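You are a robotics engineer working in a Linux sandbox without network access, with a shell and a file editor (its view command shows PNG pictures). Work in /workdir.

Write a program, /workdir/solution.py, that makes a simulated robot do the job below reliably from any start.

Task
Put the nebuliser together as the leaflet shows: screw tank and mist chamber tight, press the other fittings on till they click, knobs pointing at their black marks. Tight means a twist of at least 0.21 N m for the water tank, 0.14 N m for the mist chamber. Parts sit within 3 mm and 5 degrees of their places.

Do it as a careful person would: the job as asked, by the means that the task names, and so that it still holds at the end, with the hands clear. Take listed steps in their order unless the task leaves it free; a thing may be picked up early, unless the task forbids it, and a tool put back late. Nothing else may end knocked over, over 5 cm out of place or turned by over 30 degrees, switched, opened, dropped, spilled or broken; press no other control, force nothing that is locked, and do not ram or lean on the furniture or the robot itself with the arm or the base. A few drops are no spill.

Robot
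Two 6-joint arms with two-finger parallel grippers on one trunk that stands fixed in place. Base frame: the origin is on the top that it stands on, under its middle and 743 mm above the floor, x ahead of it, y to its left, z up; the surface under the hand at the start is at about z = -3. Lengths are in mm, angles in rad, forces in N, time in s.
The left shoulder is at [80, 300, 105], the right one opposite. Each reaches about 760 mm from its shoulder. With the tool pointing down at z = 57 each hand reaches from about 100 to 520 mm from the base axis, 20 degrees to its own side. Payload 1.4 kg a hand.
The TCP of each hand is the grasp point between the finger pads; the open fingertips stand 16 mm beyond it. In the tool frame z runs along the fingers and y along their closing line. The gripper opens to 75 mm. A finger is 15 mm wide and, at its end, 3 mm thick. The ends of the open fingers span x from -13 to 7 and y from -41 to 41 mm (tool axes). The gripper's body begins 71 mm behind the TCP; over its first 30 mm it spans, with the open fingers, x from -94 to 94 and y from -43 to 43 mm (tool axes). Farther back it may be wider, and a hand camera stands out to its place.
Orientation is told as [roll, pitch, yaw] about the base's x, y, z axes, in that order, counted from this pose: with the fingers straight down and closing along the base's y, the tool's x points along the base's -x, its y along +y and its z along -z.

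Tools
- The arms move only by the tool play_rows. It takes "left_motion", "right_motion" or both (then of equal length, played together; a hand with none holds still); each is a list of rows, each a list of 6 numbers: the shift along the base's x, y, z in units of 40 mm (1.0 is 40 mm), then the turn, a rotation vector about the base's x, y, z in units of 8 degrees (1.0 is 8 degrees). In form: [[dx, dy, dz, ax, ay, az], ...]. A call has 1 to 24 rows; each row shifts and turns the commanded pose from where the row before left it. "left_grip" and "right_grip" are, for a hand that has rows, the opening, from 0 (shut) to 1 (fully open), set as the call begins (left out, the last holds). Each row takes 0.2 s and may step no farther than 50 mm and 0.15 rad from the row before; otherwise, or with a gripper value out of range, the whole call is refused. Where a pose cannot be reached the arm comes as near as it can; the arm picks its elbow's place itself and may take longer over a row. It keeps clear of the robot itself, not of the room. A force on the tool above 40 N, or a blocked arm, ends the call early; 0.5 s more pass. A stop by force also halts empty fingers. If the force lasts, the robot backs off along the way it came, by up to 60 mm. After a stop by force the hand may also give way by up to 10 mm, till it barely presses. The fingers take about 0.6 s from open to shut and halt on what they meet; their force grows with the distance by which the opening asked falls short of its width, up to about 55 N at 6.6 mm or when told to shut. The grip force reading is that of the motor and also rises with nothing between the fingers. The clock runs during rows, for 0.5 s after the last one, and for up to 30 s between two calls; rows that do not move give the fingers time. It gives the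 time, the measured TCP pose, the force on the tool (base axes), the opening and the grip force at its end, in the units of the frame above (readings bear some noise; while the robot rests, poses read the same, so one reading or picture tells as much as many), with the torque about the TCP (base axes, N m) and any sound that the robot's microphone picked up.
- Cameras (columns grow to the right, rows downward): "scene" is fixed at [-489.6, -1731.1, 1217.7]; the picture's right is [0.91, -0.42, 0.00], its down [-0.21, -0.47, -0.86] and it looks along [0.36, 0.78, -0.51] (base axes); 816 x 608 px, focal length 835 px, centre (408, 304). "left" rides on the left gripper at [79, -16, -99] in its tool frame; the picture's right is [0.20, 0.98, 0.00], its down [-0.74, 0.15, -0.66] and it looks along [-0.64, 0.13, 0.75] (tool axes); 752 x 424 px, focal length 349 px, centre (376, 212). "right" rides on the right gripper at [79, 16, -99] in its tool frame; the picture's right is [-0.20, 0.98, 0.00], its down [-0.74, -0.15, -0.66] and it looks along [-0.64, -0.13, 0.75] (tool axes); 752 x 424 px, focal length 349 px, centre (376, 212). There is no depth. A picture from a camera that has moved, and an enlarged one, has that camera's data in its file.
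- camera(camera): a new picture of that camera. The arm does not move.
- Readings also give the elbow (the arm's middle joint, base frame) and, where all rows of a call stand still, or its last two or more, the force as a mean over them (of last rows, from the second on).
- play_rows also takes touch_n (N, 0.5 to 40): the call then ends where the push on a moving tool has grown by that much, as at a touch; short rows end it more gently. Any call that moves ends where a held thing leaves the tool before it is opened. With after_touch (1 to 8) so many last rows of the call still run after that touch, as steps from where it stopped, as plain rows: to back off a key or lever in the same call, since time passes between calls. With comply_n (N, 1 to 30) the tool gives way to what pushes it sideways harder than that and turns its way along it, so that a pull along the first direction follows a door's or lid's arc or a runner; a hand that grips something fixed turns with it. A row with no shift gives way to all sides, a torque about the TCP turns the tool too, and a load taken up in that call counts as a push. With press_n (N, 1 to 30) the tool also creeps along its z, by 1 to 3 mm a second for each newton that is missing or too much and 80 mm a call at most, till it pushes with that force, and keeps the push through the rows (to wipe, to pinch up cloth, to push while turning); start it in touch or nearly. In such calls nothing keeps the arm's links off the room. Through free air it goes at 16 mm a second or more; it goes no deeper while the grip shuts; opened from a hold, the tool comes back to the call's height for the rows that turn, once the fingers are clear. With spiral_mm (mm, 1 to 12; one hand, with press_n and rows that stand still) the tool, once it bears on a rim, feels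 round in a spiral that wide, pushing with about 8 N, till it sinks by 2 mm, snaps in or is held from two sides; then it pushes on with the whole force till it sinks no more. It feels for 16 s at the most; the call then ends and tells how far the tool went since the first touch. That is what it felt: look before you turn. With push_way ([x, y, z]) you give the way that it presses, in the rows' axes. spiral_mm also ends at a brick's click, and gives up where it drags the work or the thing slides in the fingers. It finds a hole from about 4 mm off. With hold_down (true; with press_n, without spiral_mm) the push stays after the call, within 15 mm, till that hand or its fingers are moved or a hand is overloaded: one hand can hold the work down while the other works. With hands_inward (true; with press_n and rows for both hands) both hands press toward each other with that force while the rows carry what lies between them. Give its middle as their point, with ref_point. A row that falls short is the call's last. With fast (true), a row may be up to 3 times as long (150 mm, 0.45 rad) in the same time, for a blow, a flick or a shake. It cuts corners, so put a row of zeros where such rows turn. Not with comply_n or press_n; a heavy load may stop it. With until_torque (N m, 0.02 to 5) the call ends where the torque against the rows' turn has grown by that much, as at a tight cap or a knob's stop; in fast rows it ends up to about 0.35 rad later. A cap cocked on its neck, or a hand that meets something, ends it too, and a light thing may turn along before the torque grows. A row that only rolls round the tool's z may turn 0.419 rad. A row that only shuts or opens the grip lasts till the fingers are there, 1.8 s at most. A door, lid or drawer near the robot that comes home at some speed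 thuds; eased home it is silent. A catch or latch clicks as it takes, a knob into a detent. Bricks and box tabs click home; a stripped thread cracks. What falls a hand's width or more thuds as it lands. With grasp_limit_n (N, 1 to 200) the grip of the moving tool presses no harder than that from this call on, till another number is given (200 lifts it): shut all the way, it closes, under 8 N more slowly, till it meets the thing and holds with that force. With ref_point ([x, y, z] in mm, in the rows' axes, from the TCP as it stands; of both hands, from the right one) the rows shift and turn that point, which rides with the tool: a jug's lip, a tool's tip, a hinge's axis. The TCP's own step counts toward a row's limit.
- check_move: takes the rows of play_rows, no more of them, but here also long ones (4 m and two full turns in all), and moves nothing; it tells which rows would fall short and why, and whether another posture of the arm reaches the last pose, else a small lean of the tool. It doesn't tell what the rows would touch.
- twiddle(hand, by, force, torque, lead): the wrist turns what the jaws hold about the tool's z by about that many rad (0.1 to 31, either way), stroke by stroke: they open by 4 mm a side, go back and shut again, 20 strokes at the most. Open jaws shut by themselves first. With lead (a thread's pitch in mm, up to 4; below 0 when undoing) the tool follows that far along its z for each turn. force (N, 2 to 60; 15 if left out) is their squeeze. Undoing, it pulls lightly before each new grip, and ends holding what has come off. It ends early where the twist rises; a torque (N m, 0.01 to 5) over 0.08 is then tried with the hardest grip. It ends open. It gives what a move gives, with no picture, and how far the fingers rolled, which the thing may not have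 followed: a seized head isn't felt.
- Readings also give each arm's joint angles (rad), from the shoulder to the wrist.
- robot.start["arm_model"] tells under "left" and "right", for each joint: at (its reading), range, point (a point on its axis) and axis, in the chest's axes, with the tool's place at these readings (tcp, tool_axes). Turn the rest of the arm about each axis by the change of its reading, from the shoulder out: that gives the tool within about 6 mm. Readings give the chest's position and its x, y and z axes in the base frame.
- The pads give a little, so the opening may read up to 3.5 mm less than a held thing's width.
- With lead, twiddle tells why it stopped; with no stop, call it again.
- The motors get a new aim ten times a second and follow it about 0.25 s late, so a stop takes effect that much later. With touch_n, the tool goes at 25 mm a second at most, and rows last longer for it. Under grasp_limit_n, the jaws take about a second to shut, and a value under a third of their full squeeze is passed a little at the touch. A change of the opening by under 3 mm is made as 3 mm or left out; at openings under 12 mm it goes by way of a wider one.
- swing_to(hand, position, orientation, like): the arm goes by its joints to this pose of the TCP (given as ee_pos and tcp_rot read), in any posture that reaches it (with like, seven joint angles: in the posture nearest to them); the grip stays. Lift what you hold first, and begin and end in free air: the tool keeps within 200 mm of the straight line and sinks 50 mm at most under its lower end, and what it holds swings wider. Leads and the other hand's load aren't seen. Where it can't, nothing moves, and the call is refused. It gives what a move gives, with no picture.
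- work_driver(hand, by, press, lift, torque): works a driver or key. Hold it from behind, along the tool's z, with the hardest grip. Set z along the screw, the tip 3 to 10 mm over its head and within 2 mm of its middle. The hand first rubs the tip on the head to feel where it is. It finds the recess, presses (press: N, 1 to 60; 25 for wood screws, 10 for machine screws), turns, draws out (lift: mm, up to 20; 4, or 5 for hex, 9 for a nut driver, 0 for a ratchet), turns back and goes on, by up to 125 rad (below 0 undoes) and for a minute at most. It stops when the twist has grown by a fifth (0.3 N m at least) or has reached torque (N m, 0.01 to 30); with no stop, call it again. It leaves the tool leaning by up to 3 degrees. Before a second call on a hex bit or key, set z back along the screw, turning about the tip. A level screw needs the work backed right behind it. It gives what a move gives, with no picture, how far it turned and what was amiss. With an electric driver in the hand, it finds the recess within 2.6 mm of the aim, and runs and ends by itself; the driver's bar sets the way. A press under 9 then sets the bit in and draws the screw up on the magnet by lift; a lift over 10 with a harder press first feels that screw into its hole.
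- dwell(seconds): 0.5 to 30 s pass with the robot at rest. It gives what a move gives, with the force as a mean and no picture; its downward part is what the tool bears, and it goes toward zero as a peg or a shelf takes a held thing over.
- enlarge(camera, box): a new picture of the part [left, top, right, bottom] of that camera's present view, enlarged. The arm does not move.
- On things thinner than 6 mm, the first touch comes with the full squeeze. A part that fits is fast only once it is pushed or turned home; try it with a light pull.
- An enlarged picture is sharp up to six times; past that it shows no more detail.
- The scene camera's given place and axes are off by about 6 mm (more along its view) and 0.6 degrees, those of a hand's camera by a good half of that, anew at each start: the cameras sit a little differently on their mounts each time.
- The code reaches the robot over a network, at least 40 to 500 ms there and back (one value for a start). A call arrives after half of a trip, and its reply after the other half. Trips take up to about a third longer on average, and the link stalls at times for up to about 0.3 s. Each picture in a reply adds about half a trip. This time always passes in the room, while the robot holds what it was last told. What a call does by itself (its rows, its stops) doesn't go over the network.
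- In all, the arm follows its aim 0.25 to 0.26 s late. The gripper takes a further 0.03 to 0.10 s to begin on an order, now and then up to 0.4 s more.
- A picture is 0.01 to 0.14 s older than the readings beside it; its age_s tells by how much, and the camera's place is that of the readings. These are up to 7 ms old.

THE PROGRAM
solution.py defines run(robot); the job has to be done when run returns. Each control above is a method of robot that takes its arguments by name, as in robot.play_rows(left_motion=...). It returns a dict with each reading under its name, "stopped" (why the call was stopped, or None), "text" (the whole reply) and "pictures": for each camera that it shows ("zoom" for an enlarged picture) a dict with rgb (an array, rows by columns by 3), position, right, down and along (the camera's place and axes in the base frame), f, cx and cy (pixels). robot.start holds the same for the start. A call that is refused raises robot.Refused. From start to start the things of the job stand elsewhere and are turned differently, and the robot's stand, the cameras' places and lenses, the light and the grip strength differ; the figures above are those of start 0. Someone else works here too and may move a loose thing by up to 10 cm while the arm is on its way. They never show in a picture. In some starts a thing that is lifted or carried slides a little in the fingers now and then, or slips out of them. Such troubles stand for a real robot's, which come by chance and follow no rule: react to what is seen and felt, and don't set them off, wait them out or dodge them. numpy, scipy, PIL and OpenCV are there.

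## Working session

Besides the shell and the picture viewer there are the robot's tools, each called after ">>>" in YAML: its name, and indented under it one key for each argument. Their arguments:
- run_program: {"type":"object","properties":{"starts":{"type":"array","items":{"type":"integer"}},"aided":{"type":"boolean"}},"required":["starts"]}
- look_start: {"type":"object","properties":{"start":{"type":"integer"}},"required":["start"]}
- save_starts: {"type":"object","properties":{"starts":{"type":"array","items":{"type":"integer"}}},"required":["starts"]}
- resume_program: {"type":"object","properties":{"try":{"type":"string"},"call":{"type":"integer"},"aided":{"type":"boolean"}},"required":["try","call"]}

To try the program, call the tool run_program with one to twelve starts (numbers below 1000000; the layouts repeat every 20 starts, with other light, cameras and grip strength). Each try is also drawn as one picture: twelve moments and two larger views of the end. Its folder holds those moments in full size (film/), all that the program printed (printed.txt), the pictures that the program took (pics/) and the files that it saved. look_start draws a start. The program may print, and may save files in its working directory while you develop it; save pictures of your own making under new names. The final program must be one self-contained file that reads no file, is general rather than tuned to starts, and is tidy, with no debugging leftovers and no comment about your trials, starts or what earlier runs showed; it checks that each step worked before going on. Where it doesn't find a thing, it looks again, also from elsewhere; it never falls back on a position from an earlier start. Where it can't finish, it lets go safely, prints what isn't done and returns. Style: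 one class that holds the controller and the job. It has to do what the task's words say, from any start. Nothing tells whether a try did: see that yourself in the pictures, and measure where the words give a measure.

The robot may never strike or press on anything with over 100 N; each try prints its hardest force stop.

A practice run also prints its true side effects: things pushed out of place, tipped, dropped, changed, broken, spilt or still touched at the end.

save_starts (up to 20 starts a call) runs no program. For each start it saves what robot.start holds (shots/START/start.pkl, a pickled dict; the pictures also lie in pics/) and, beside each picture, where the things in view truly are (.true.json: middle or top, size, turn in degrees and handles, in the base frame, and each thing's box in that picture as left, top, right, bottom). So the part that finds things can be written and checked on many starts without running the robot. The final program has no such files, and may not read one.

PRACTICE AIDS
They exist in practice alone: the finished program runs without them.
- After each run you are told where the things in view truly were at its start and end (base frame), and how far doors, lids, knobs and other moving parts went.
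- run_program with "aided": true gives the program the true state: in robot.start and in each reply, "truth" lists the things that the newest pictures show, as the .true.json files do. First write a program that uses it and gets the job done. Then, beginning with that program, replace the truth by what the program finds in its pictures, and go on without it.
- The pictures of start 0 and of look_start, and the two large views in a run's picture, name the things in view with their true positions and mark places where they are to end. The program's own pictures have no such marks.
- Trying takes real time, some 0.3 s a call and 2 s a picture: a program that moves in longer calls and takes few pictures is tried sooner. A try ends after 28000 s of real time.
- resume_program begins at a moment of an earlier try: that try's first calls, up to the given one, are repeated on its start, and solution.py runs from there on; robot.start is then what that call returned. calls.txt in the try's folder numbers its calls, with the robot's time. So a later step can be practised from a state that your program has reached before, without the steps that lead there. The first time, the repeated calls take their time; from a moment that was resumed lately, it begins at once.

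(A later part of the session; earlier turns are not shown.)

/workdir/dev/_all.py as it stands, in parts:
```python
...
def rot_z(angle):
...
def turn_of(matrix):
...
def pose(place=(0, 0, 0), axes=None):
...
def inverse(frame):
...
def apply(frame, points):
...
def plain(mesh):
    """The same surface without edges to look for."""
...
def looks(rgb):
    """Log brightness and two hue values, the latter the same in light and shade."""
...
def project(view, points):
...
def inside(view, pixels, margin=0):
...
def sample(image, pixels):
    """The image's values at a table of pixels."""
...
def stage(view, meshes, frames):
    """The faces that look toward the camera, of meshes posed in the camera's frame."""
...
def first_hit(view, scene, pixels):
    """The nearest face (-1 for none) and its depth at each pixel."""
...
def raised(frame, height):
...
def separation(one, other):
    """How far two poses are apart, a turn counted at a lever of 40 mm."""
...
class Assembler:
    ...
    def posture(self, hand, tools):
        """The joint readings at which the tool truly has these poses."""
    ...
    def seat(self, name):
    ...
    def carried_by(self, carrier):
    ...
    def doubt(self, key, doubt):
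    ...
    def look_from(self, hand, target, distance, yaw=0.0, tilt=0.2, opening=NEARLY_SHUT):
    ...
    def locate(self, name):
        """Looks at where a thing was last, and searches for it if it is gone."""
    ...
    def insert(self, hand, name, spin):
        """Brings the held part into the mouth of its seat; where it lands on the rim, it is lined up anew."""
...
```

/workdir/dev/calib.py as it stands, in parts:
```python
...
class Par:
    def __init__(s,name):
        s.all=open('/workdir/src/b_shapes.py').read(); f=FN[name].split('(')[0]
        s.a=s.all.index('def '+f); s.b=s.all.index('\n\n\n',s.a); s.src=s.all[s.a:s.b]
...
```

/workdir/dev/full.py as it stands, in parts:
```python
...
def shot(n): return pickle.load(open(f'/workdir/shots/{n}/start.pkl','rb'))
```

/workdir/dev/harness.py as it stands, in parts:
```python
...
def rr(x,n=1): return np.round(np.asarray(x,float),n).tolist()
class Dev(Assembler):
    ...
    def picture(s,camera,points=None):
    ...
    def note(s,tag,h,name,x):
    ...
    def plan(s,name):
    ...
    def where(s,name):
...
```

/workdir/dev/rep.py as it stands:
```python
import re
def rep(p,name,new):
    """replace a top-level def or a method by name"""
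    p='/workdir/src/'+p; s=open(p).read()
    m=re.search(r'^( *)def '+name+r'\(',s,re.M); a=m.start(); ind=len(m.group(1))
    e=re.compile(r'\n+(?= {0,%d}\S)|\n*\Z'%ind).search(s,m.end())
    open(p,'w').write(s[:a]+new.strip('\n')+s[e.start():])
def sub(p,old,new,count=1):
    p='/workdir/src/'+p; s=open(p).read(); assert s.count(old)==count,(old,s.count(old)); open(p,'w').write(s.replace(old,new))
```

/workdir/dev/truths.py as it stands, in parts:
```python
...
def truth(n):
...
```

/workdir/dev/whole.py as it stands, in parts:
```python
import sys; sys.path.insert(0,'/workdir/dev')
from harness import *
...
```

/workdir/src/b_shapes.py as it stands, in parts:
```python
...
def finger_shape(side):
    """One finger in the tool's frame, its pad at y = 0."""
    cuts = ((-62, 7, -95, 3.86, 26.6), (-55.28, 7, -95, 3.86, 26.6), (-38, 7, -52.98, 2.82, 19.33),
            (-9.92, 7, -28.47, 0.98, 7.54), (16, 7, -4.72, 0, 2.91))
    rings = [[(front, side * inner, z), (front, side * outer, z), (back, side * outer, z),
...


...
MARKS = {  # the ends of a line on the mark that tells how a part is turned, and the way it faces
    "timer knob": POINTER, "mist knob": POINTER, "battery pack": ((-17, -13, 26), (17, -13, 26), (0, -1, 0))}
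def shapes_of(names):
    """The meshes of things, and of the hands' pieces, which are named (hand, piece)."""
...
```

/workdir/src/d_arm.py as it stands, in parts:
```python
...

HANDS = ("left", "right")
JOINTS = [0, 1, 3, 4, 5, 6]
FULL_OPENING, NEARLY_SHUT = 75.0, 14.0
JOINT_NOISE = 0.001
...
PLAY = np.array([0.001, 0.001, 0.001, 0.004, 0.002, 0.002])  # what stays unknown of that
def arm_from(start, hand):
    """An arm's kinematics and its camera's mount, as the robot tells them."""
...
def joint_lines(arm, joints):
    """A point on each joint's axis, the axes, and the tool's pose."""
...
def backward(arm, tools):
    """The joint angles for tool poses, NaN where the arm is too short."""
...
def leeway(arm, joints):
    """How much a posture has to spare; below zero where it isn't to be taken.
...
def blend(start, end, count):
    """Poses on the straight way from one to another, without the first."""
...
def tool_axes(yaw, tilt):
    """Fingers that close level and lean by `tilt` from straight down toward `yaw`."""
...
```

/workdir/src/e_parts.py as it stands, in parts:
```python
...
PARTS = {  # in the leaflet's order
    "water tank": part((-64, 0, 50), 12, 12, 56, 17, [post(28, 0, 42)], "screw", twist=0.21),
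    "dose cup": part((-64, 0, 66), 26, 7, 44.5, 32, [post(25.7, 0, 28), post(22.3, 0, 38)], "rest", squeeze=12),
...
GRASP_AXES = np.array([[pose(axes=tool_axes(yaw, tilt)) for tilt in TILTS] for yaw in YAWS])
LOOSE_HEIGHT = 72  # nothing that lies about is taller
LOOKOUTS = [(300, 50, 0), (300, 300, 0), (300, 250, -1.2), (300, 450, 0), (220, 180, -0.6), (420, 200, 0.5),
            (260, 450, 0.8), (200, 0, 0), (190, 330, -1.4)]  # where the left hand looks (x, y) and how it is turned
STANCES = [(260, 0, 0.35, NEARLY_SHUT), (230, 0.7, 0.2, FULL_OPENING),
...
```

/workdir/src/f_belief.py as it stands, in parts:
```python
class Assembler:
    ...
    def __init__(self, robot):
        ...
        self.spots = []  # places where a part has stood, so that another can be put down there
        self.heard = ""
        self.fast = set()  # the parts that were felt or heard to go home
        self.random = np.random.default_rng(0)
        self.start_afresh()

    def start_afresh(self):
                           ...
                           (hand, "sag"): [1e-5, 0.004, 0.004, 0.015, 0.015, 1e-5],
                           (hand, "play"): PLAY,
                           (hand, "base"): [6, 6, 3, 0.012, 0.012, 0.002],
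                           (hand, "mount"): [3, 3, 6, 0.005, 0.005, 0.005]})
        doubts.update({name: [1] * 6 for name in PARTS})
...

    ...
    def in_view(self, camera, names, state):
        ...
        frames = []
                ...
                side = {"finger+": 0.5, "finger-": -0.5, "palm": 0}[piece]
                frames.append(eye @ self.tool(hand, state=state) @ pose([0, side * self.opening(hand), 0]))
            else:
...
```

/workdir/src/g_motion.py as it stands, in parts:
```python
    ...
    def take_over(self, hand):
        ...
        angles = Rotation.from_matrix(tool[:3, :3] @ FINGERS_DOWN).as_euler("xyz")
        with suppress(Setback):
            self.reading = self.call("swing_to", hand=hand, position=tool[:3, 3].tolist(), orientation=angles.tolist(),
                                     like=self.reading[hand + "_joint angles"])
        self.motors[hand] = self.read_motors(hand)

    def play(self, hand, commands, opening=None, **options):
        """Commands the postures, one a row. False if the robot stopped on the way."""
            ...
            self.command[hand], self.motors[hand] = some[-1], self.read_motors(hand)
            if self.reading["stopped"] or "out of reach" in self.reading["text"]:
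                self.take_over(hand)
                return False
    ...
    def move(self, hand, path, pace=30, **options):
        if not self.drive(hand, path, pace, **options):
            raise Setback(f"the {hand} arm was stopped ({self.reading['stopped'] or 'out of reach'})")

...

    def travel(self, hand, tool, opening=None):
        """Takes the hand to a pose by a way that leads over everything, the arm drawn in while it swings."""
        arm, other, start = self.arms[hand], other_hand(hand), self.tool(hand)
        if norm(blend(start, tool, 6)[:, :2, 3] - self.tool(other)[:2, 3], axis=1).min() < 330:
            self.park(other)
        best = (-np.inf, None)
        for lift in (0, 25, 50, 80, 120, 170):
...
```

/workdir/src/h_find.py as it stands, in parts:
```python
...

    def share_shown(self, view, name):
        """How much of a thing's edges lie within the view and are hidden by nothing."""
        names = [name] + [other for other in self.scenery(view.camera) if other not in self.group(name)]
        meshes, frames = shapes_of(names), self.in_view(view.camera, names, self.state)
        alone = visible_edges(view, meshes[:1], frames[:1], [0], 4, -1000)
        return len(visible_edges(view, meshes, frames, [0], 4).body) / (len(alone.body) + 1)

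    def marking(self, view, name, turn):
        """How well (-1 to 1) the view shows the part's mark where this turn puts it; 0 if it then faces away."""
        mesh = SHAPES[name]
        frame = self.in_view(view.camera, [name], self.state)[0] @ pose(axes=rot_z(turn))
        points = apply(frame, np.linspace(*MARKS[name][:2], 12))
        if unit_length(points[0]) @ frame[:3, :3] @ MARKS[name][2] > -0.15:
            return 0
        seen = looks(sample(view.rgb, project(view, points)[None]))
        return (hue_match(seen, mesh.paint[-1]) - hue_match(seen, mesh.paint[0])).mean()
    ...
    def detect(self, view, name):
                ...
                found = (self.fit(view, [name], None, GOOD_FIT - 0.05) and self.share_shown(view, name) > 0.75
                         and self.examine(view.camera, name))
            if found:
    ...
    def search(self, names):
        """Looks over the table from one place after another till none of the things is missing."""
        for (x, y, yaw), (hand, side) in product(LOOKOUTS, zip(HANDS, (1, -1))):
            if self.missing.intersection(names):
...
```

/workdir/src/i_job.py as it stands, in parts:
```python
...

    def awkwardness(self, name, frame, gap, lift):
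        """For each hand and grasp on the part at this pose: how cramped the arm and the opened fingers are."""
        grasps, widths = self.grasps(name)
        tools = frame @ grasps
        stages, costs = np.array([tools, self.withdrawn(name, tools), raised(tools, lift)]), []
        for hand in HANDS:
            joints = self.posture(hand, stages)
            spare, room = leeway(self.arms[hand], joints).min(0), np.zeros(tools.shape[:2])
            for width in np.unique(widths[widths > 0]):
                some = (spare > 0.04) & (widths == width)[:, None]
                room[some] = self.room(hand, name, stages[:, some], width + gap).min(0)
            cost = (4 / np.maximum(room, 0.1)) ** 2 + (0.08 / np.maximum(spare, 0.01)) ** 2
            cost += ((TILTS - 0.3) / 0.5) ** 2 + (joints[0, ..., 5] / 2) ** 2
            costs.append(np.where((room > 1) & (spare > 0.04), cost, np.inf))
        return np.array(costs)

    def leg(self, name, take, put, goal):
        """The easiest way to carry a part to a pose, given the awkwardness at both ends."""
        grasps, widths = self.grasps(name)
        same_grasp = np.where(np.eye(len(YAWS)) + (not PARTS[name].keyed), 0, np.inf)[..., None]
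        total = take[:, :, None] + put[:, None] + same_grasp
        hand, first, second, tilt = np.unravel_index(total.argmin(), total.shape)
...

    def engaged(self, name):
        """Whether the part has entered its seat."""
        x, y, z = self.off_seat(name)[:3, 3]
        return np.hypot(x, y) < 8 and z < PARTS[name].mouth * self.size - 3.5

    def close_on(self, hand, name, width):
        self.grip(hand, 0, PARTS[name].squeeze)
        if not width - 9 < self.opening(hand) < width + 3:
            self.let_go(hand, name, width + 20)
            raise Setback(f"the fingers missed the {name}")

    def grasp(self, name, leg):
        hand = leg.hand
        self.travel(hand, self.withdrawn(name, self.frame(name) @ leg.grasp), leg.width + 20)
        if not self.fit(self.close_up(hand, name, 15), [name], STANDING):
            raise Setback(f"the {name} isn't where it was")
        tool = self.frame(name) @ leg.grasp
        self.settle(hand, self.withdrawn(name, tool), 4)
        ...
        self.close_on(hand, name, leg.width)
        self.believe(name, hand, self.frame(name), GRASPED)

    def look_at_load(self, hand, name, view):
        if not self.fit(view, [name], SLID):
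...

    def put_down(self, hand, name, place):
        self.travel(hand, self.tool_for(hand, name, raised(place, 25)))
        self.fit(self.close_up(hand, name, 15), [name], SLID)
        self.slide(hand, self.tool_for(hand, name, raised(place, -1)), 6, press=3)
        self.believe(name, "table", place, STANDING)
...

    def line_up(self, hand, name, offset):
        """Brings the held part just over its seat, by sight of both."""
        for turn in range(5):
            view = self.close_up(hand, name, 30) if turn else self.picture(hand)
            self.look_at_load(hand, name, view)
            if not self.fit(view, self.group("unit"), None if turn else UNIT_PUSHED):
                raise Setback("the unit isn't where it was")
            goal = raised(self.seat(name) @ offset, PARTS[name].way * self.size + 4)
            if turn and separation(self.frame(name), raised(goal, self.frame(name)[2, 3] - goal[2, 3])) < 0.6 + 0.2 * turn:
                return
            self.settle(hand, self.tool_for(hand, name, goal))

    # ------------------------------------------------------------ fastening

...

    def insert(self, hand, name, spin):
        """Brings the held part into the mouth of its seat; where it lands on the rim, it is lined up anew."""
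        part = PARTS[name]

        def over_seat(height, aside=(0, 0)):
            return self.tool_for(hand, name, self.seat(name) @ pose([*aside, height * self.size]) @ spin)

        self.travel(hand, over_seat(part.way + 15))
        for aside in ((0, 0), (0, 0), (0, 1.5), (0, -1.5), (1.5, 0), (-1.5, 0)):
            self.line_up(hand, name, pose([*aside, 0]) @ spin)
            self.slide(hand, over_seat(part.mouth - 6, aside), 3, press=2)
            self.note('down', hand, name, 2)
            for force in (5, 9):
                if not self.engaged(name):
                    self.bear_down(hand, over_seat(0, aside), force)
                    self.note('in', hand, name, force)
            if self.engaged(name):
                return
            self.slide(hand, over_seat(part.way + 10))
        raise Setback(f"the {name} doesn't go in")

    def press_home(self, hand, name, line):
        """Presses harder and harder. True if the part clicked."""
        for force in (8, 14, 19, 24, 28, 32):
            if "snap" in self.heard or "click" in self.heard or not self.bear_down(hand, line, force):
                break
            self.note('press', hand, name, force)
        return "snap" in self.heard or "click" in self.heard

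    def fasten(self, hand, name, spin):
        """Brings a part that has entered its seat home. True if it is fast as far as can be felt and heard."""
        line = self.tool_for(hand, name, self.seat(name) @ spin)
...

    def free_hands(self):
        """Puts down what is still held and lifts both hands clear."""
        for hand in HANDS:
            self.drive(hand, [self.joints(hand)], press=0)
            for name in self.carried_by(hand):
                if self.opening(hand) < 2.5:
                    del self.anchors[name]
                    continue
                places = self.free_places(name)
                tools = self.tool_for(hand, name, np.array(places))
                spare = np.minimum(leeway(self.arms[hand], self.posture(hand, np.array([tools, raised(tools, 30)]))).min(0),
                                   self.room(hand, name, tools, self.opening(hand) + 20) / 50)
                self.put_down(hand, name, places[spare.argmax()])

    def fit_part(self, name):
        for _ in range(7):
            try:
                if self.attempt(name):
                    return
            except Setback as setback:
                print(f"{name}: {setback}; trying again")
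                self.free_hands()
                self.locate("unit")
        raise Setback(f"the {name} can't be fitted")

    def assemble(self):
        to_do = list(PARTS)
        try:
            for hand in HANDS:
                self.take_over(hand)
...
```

```bash
cd /workdir && grep -n -i -e 'left the' -e thud runs/0[23]*/printed.txt | cut -c1-220 | head; python dev/sum.py 30 | cut -c1-400 | head -50
```

```text
runs/024_start5/printed.txt:255:   #270 stopped in row 22 (left hand): the held thing left the tool; the commanded pose is now the measured one ['stopped in row 22 (left hand): the held thing left the tool; the commanded
runs/024_start5/printed.txt:291:   #307 stopped in row 9 (left hand): the held thing left the tool; the commanded pose is now the measured one ['stopped in row 9 (left hand): the held thing left the tool; the commanded p
runs/024_start6/printed.txt:261:   #199 stopped in row 24 (left hand): the held thing left the tool; the commanded pose is now the measured one ['stopped in row 24 (left hand): the held thing left the tool; the commanded
runs/024_start6/printed.txt:265:   #212 stopped in row 3 (left hand): the held thing left the tool; the commanded pose is now the measured one ['stopped in row 3 (left hand): the held thing left the tool; the commanded p
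runs/030_start10/printed.txt:92:   #131 stopped in row 6 (left hand): the held thing left the tool; the commanded pose is now the measured one ['stopped in row 6 (left hand): the held thing left the tool; the commanded p
runs/030_start2/printed.txt:103:   #129 stopped in row 3 (left hand): the held thing left the tool; the commanded pose is now the measured one ['stopped in row 3 (left hand): the held thing left the tool; the commanded p
030_start0 tank cup baffle chambe filter batt(0) cover timer(7) mistk(2) 
    <@544 pleated tube: the fingers missed the pleated tube> 
    <@562 pleated tube: the fingers missed the pleated tube> 
    <@579 pleated tube: the fingers missed the pleated tube> 
    <@596 pleated tube: the fingers missed the pleated tube> tube > mouthp(0) R1744 C45
030_start1 tank 
    <@106 dose cup: the fingers missed the dose cup> cup baffle[-1.6 2.5 0.8]t0 chambe filter batt@288 FAIL[0.5 0.0 0.5] batt@324 FAIL[0.5 0.0 0.5] batt@342 FAIL[0.5 0.0 0.5] batt@360 FAIL[0.5 0.0 0.5] batt@376 FAIL[0.5 0.0 0.5] batt@400 FAIL[0.5 0.0 0.5] batt@420 FAIL[0.5 0.0 0.5] 
    <@420 Stopped: the battery pack can't be fitted> R1019 C25
030_start2 tank 
    <@110 dose cup: the fingers missed the dose cup> {#129 stopped in row 3 (left hand): the held thing left the tool; the commanded pose is now} cup baffle chambe filter batt(0)*4@317 cover timer(-2) mistk(3) tube > mouthp(1) R1593 C42
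030_start3 tank 
    <@138 dose cup: the fingers missed the dose cup> 
    <@155 dose cup: the fingers missed the dose cup> 
    <@168 dose cup: the fingers missed the dose cup> 
    <@181 dose cup: the fingers missed the dose cup> 
    <@194 dose cup: the dose cup isn't where it was> 
    <@202 dose cup: the fingers missed the dose cup> cup baffle chambe filter batt(0) cover > timer(-2) mistk(2) 
    <@585 pleated tube: the fingers missed the pleated tube> tube mouthp(0) R1598 C47
030_start4 tank 
    <@119 dose cup: the fingers missed the dose cup> 
    <@134 dose cup: the fingers missed the dose cup> 
    <@147 dose cup: the fingers missed the dose cup> 
    <@160 dose cup: the fingers missed the dose cup> 
    <@175 dose cup: the dose cup isn't where it was> cup baffle[-2.0 -0.3 0.1]t0 chambe*2@242 
    <@376 air filter: the air filter isn't where it was> 
    <@386 air filter: the air filter isn't where it was> 
    <@396 air filter: the unit isn't where it was> 
    <@429 air filter: the air filter isn't where it was> 
    <@439 air filter: the unit isn't where it was> 
    <@476 air filter: the unit isn't where it was> 
    <@503 air filter: the unit isn't where it was> 
    <@503 Stopped: the air filter can't be fitted> R1069 C34
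030_start6 tank cup baffle 
    <@232 mist chamber: the unit isn't where it was> 
    <@270 mist chamber: the unit isn't where it was> 
    <@291 mist chamber: the unit isn't where it was> 
    <@314 mist chamber: the unit isn't where it was> 
    <@335 Traceback (most recent call last):> 
    <@335 RuntimeError: lying mist chamber> R607 C18
030_start7 tank 
    <@105 dose cup: the fingers missed the dose cup> cup baffle chambe filter batt(1) cover timer(4) mistk(-1) 
    <@495 pleated tube: the fingers missed the pleated tube> tube mouthp(0) R1640 C39
030_start8 tank cup baffle chambe filter batt@339 FAIL[0.6 0.0 8.0] 
    <@384 Traceback (most recent call last):> 
    <@384 RuntimeError: lying battery pack> R902 C20
030_start9 
    <@52 water tank: the unit isn't where it was> tank cup baffle chambe*2@227 
    <@352 air filter: the air filter can't be made out> 
    <@375 air filter: the air filter can't be made out> 
    <@403 air filter: the air filter can't be made out> 
```

```bash
cd /workdir && cp -r src old/src_ctx6 && cd dev && cat > /tmp/e1.py <<'EOF'
import sys; sys.path.insert(0,'/workdir/dev')
from rep import *
# finger gap
sub('b_shapes.py','''    cuts = ((-62, 7, -95, 3.86, 26.6), (-55.28, 7, -95, 3.86, 26.6), (-38, 7, -52.98, 2.82, 19.33),
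            (-9.92, 7, -28.47, 0.98, 7.54), (16, 7, -4.72, 0, 2.91))''','''    cuts = ((-62, 7, -95, 3.5, 26.2), (-55.28, 7, -95, 3.5, 26.2), (-38, 7, -52.98, 2.45, 18.95),
            (-9.92, 7, -28.47, 0.6, 7.15), (16, 7, -4.72, -0.35, 2.55))''')
sub('f_belief.py','''                           (hand, "play"): PLAY,
''','''                           (hand, "play"): PLAY,
                           (hand, "gap"): [0.5],
''')
sub('f_belief.py','''                frames.append(eye @ self.tool(hand, state=state) @ pose([0, side * self.opening(hand), 0]))''',
'''                gap = self.opening(hand) + state[self.slots[hand, "gap"][0]]
                frames.append(eye @ self.tool(hand, state=state) @ pose([0, side * gap, 0]))''')
sub('f_belief.py','''        self.fast = set()  # the parts that were felt or heard to go home
''','''        self.shunned = []  # the hands' poses at each setback with the present part
''')
rep('h_find.py','share_shown','''
    def share_shown(self, view, name):
        """How much of a thing the view shows unhidden; nothing if what is there is far too light."""
        names = [name] + [other for other in self.scenery(view.camera) if other not in self.group(name)]
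        meshes, frames = shapes_of(names), self.in_view(view.camera, names, self.state)
        corners = project(view, apply(frames[0], meshes[0].points))
        pixels = self.random.uniform(corners.min(0), corners.max(0), (400, 2))
        scene = stage(view, meshes, frames)
        faces = first_hit(view, scene, pixels)[0]
        shown = (scene.owner[faces] == 0) & inside(view, pixels)
        lighter = looks(sample(view.rgb, pixels[None]))[0, :, 0] - LOOKS[scene.paint[faces], 0]
        if not shown.any() or np.median(lighter[shown]) > 0.85:
            return 0
        return shown.sum() / (first_hit(view, stage(view, meshes[:1], frames[:1]), pixels)[0] >= 0).sum()
''')
rep('h_find.py','examine','''
    def examine(self, hand, name, enough=GOOD_FIT):
        """Takes a close look at a part that stands somewhere. True if it is there, and its turn is plain."""
        view = self.close_up(hand, name, 25)
        if name in MARKS:
            if not self.fit(view, [name], STANDING, GOOD_FIT - 0.1):
                return False
            turns = YAWS if "knob" in name else [0, np.pi]
            scores = np.array([self.marking(view, name, turn) for turn in turns])
            if np.ptp(scores) < 0.4:
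                return False
            turn = np.angle(np.exp(10 * scores) @ np.exp(1j * np.array(turns)))
            self.believe(name, self.anchors[name][0], self.frame(name) @ pose(axes=rot_z(turn)), STANDING)
        return self.fit(view, [name], STANDING, enough)
''')
sub('h_find.py','and self.examine(view.camera, name))','and self.examine(view.camera, name, GOOD_FIT + 0.05))')
# motion
sub('g_motion.py','''            if self.reading["stopped"] or "out of reach" in self.reading["text"]:
                self.take_over(hand)''','''            self.hindrance = self.reading["stopped"] or "out of reach" * ("out of reach" in self.reading["text"])
            if self.hindrance:
                self.take_over(hand)''')
sub('g_motion.py','''({self.reading['stopped'] or 'out of reach'})''','''({self.hindrance})''')
sub('f_belief.py','''        self.heard = ""
''','''        self.heard = self.hindrance = ""
''')
sub('g_motion.py','''        if norm(blend(start, tool, 6)[:, :2, 3] - self.tool(other)[:2, 3], axis=1).min() < 330:
            self.park(other)
''','''        way = np.linspace(start[:2, 3], tool[:2, 3], 8)
        if mind_other and norm(way - self.tool(other)[:2, 3], axis=1).min() < 330:
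            self.park(other, (SIDES[other] * way[:, 1]).max() + 230)
''')
sub('g_motion.py','def travel(self, hand, tool, opening=None):','def travel(self, hand, tool, opening=None, mind_other=True):')
rep('g_motion.py','park','''
    def park(self, hand, aside=0):
        """Lifts the hand above everything, that far to its side, but not much beyond the trays: a wall may be there."""
        base, side = self.arms[hand].points[0], SIDES[hand]
        aside = max(min(aside, max((side * spot[1] + 150 for spot in self.spots), default=np.inf)), side * base[1])
        place = self.tool(hand)[:3, 3]
        if side * place[1] < aside - 25 or norm(place[::2] - [base[0] + 200, self.table + PARKING_HEIGHT]) > 30:
            bearing = np.arctan2(side * aside - base[1], 200)
            tool = pose([base[0] + 200, side * aside, self.table + PARKING_HEIGHT], tool_axes(bearing, 0.6))
            self.travel(hand, tool, mind_other=False)
''')
sub('d_arm.py','''HANDS = ("left", "right")
''','''HANDS = ("left", "right")
SIDES = {"left": 1, "right": -1}
''')
sub('h_find.py','product(LOOKOUTS, zip(HANDS, (1, -1)))','product(LOOKOUTS, SIDES.items())')
sub('e_parts.py','(300, 450, 0)','(300, 420, 0.9)')
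sub('e_parts.py','''LOOSE_HEIGHT = 72  # nothing that lies about is taller
''','''LOOSE_HEIGHT = 72  # nothing that lies about is taller
PARKING_HEIGHT = 280
''')
EOF
python /tmp/e1.py && cat > /tmp/t.py <<'EOF'
import sys; sys.path.insert(0,'/workdir/dev')
from harness import *
S=shot(0); arm=arm_from(S,'left'); print(arm.points[:3], arm.limits.T)
for z in (240,280,320):
  for tilt in (0.4,0.6,0.8,1.0):
    T=pose([arm.points[0,0]+200,300,z],tool_axes(0,tilt)); q=backward(arm,T); print(z,tilt,rr(q,2),rr(leeway(arm,q),2),'elbow',rr(joint_lines(arm,q)[0][2:4],0))
EOF
python /tmp/t.py
```

```text
[[ 60.1 300.2  64. ]
 [ 80.1 300.  104.9]
 [192.1 298.9 344. ]] [[-2.58309 -1.53589  0.5     -1.53589  0.03491 -2.05949]
 [ 3.01942  2.05949  3.05433  1.53589  3.10669  2.05949]]
240 0.4 [0.0, -0.35, 1.64, 1.45, 1.57, 0.0] 0.08 elbow [[-12.0, 300.0, 353.0], [207.0, 300.0, 478.0]]
240 0.6 [0.0, -0.54, 1.8, 1.28, 1.57, 0.0] 0.26 elbow [[-55.0, 300.0, 332.0], [161.0, 300.0, 463.0]]
240 0.8 [0.0, -0.72, 1.96, 1.1, 1.57, 0.0] 0.35 elbow [[-94.0, 301.0, 303.0], [118.0, 300.0, 439.0]]
240 1.0 [0.0, -0.91, 2.13, 0.92, 1.57, 0.0] 0.33 elbow [[-128.0, 301.0, 267.0], [82.0, 300.0, 407.0]]
280 0.4 [0.0, -0.26, 1.4, 1.61, 1.57, 0.0] -0.08 elbow [[11.0, 300.0, 360.0], [207.0, 300.0, 518.0]]
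280 0.6 [0.0, -0.45, 1.57, 1.42, 1.57, 0.0] 0.12 elbow [[-34.0, 300.0, 343.0], [161.0, 300.0, 503.0]]
280 0.8 [0.0, -0.63, 1.75, 1.22, 1.57, 0.0] 0.31 elbow [[-76.0, 300.0, 318.0], [118.0, 300.0, 479.0]]
280 1.0 [0.0, -0.82, 1.93, 1.02, 1.57, 0.0] 0.44 elbow [[-112.0, 301.0, 286.0], [82.0, 300.0, 447.0]]
320 0.4 [0.0, -0.14, 1.08, 1.8, 1.57, 0.0] -0.26 elbow [[44.0, 300.0, 366.0], [207.0, 300.0, 558.0]]
320 0.6 [0.0, -0.33, 1.3, 1.58, 1.57, 0.0] -0.04 elbow [[-6.0, 300.0, 354.0], [161.0, 300.0, 543.0]]
320 0.8 [0.0, -0.53, 1.51, 1.36, 1.57, 0.0] 0.18 elbow [[-52.0, 300.0, 333.0], [118.0, 300.0, 519.0]]
320 1.0 [0.0, -0.71, 1.72, 1.14, 1.57, 0.0] 0.4 elbow [[-93.0, 301.0, 305.0], [82.0, 300.0, 487.0]]
```

```bash
cd /workdir/dev && cat > /tmp/e2.py <<'EOF'
import sys; sys.path.insert(0,'/workdir/dev')
from rep import *
sub('g_motion.py','tool_axes(bearing, 0.6)','tool_axes(bearing, 0.8)')
sub('e_parts.py','PARKING_HEIGHT = 280','PARKING_HEIGHT = 270')
J='i_job.py'
rep(J,'awkwardness','''
    def awkwardness(self, name, frame, gap, lift):
        """For each hand and grasp on the part at this pose: how cramped the arm, the opened fingers and the view are."""
        grasps, widths = self.grasps(name)
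        tools, top = frame @ grasps, apply(frame, (PARTS[name].height * self.size + 15) * UP)
        stages, costs = np.array([tools, self.withdrawn(name, tools), raised(tools, lift)]), []
        for hand, arm in self.arms.items():
            joints = self.posture(hand, stages)
            spare, room = leeway(arm, joints).min(0), np.zeros(tools.shape[:2])
            for width in np.unique(widths[widths > 0]):
                some = (spare > 0.04) & (widths == width)[:, None]
                room[some] = self.room(hand, name, stages[:, some], width + gap).min(0)
            sight = self.distances(np.linspace((tools @ arm.mount)[..., :3, 3], top, 8), [name]).min(0)
            cost = (4 / np.maximum(room, 0.1)) ** 2 + (0.08 / np.maximum(spare, 0.01)) ** 2 + np.clip(2 - sight / 6, 0, 3)
            cost += ((TILTS - 0.3) / 0.5) ** 2 + (joints[0, ..., 5] / 2) ** 2
            cost += (min(SIDES[hand] * top[1] + 100, 0) / 100) ** 2
            for poses in self.shunned:
                cost += 4 * np.exp(-(((tools - poses[hand]) / [0.8, 0.8, 0.8, 120]) ** 2).sum((-2, -1)))
            costs.append(np.where((room > 1) & (spare > 0.04), cost, np.inf))
        return np.array(costs)
''')
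rep(J,'engaged','''
    def engaged(self, name):
        """Whether the part has entered its seat."""
        x, y, z = self.off_seat(name)[:3, 3]
        return self.clicked() or (np.hypot(x, y) < 8 and z < PARTS[name].mouth * self.size - 3.5)

    def clicked(self):
        return "snap" in self.heard or "click" in self.heard
''')
rep(J,'close_on','''
    def close_on(self, hand, name, width):
        """Shuts the fingers on the part; where they meet something broader below, once more a little higher."""
        for _ in range(2):
            self.grip(hand, 0, PARTS[name].squeeze)
            if width - 9 < self.opening(hand) < width + 3:
                return
            self.grip(hand, max(self.opening(hand), width) + 10)
            self.settle(hand, raised(self.tool(hand), 2.5), 1)
        self.slide(hand, self.withdrawn(name, self.tool(hand)))
        raise Setback(f"the fingers missed the {name}")
''')
sub(J,'''        self.believe(name, hand, self.frame(name), GRASPED)
''','''        self.believe(name, hand, self.frame(name), GRASPED[:5] + [0.015 if "knob" in name else GRASPED[5]])
''')
rep(J,'look_at_load','''
    def look_at_load(self, hand, name):
        """Sees how the part sits in the fingers. False if that is far from how it sat."""
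        return self.fit(self.close_up(hand, name, 15), [name], SLID)
''')
sub(J,'''        self.fit(self.close_up(hand, name, 15), [name], SLID)
        self.slide(hand, self.tool_for(hand, name, raised(place, -1))''','''        self.look_at_load(hand, name)
        self.slide(hand, self.tool_for(hand, name, raised(place, -1))''')
rep(J,'line_up','''
    def line_up(self, hand, name, offset):
        """Brings the held part to that pose over its seat, by sight of both."""
        for turn in range(5):
            view = self.close_up(hand, name, 30) if turn else self.picture(hand)
            self.fit(view, [name], SLID)
            if not self.fit(view, self.group("unit"), None if turn else UNIT_PUSHED) and not turn:
                raise Setback("the unit isn't where it was")
            goal, frame = self.seat(name) @ offset, self.frame(name)
            if turn and separation(frame, raised(goal, np.clip(frame[2, 3] - goal[2, 3], -3, 3))) < 0.6 + 0.2 * turn:
                return
            self.settle(hand, self.tool_for(hand, name, goal))
''')
rep(J,'insert','''
    def insert(self, hand, name, spin):
        """Brings the held part into its seat and fastens it; where it lands on the rim or jams, it is lined up anew."""
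        part = PARTS[name]

        def offset(height, aside=(0, 0)):
            return pose([*aside, height * self.size]) @ spin

        def over_seat(*where):
            return self.tool_for(hand, name, self.seat(name) @ offset(*where))

        hover = 4 + (part.way if part.fit == "rest" else part.mouth)
        self.travel(hand, over_seat(part.way + 15))
        if hover < part.way:
            self.line_up(hand, name, offset(part.way + 4))
            self.slide(hand, over_seat(hover), 4)
        for aside in ((0, 0), (0, 0), (0, 1.5), (0, -1.5), (1.5, 0), (-1.5, 0)):
            self.line_up(hand, name, offset(hover, aside))
            self.slide(hand, over_seat(part.mouth - 6, aside), 3, press=2)
            self.note('down', hand, name, 2)
            for force in (5, 9):
                if not self.engaged(name):
                    self.bear_down(hand, over_seat(0, aside), force)
                    self.look_at_load(hand, name)
                    self.note('in', hand, name, force)
            if self.engaged(name) and self.fasten(hand, name, spin):
                return
            self.slide(hand, over_seat(hover + 3), 4)
            self.doubt("unit", UNIT_TOUCHED)
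        raise Setback(f"the {name} doesn't go in")
''')
rep(J,'press_home','''
    def press_home(self, hand, name, line):
        """Presses harder and harder. True if the part clicked."""
        for force in (8, 14, 19, 24, 28, 32):
            if self.clicked() or not self.bear_down(hand, line, force):
                break
            self.note('press', hand, name, force)
        return self.clicked()
''')
rep(J,'attempt','''
    def is_home(self, hand, name):
        """Looks, if need be from several sides, whether a part that was let go sits in its place."""
        middle = PARTS[name].height * self.size / 2 * UP
        for yaw in (None, 0.7, -0.7):
            if yaw is not None:
                self.look_from(hand, apply(self.seat(name), middle), 200, yaw, 0.4)
            view = self.close_up(hand, name, 30)
            self.fit(view, [other for other in self.group("unit") if other != name], UNIT_PUSHED)
            if self.fit(view, [name], SLID):
                off = self.off_seat(name)
                if norm(apply(off, middle) - middle) < 2.7 and norm(off[:2, 2]) < 0.08:
                    return True
        return False

    def attempt(self, name):
        """Takes the part one leg on its way. True if it is then fitted."""
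        part = PARTS[name]
        self.locate(name)
        self.heard = ""
        leg, entered = self.plan(name), self.engaged(name)
        hand, fast = leg.hand, False
        self.grasp(name, leg)
        if entered:
            fast = self.fasten(hand, name, pose(axes=rot_z(0 if part.keyed else turn_of(self.off_seat(name)[:3, :3])[2])))
        if not fast:
            self.slide(hand, raised(self.tool(hand), max(40, part.way + 15)))
            if not (self.look_at_load(hand, name) or self.look_at_load(hand, name)):
                raise Setback(f"the {name} doesn't sit in the fingers as it should")
            if leg.goal is not None:
                self.put_down(hand, name, leg.goal @ leg.spin)
                return False
            self.insert(hand, name, leg.spin)
        self.leave_in_seat(hand, name)
        return self.clicked() or self.is_home(hand, name)
''')
sub(J,'''    def put_down(self''','''    def leave_in_seat(self, hand, name):
        self.believe(name, "unit", self.seat(name), FITTED)
        self.doubt("unit", UNIT_TOUCHED)
        self.let_go(hand, name, max(self.opening(hand), PARTS[name].width * self.size) + 10)

    def put_down(self''')
rep(J,'free_hands','''
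    def free_hands(self):
        """Puts down what is still held."""
        for hand in HANDS:
            self.drive(hand, [self.joints(hand)], press=0)
            for name in self.carried_by(hand):
                if self.engaged(name):
                    self.leave_in_seat(hand, name)
                    continue
                self.grip(hand, 0, PARTS[name].squeeze)
                if self.opening(hand) < 2.5:
                    self.believe(name, "table", self.frame(name), STANDING)
                    self.missing.add(name)
                    continue
                places = self.free_places(name)
                tools = self.tool_for(hand, name, np.array(places))
                spare = np.minimum(leeway(self.arms[hand], self.posture(hand, np.array([tools, raised(tools, 30)]))).min(0),
                                   self.room(hand, name, tools, self.opening(hand) + 20) / 50)
                self.put_down(hand, name, places[spare.argmax()])
''')
rep(J,'fit_part','''
    def fit_part(self, name):
        self.shunned = []
        for _ in range(8):
            try:
                if self.shunned:
                    self.free_hands()
                    self.locate("unit")
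                if self.attempt(name):
                    return
            except Setback as setback:
                print(f"{name}: {setback}")
                self.shunned.append({hand: self.tool(hand) for hand in HANDS})
        raise Setback(f"the {name} can't be fitted")
''')
sub(J,'''        self.free_hands()
        for hand in HANDS:
            self.park(hand)
''','''        with suppress(Setback):
            self.free_hands()
        for hand in HANDS:
            with suppress(Setback):
                self.park(hand)
''')
EOF
python /tmp/e2.py && python -c "import harness" && cat > /workdir/solution.py <<'EOF'
import sys; sys.path.insert(0,'/workdir/dev')
from harness import *
class D(Dev):
    def survey(s):
        super().survey()
        for h in HANDS:
            p=apply(s.frame('unit'),s.size*np.array([40,-2,50])); best=None
            y0=turn_of(s.frame('unit')[:3,:3])[2]
            c=[pose(p+TIP*UP,tool_axes(y0+k*np.pi/2,0.3)) for k in range(4)]
            c=[t for t in c if s.room(h,'water tank',raised(t,10),6)>2] or c
            T=max(c,key=lambda t:float(leeway(s.arms[h],s.posture(h,np.array([t,raised(t,40)]))).min()))
            try:
                s.travel(h,raised(T,35),0); s.fit(s.picture(h),['unit'])
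                s.slide(h,raised(T,8),6); s.slide(h,raised(T,-6),2,press=2)
                s.fit(s.picture(h),['unit'])
                tips=apply(inverse(s.frame('unit'))@s.tool(h),[(7,0,16),(-4.7,0,16)])
                print('TIP',h,rr(tips[:,2]-50*s.size),s.reading[h+'_force'],'size',rr(s.size,3),rr(s.robot.truth['unit']['size'][0]/230,3),'gap',rr(s.state[s.slots[h,'gap']],2))
                s.slide(h,raised(T,40))
            except Setback as e: print('TIP failed',e)
def run(robot):
    A=D(robot); t=time.time()
    try: A.assemble()
    except Exception: traceback.print_exc(file=sys.stdout)
    print('real',time.time()-t,'cpu',time.process_time(),' '*2500)
EOF
```

```text
(no output)
```

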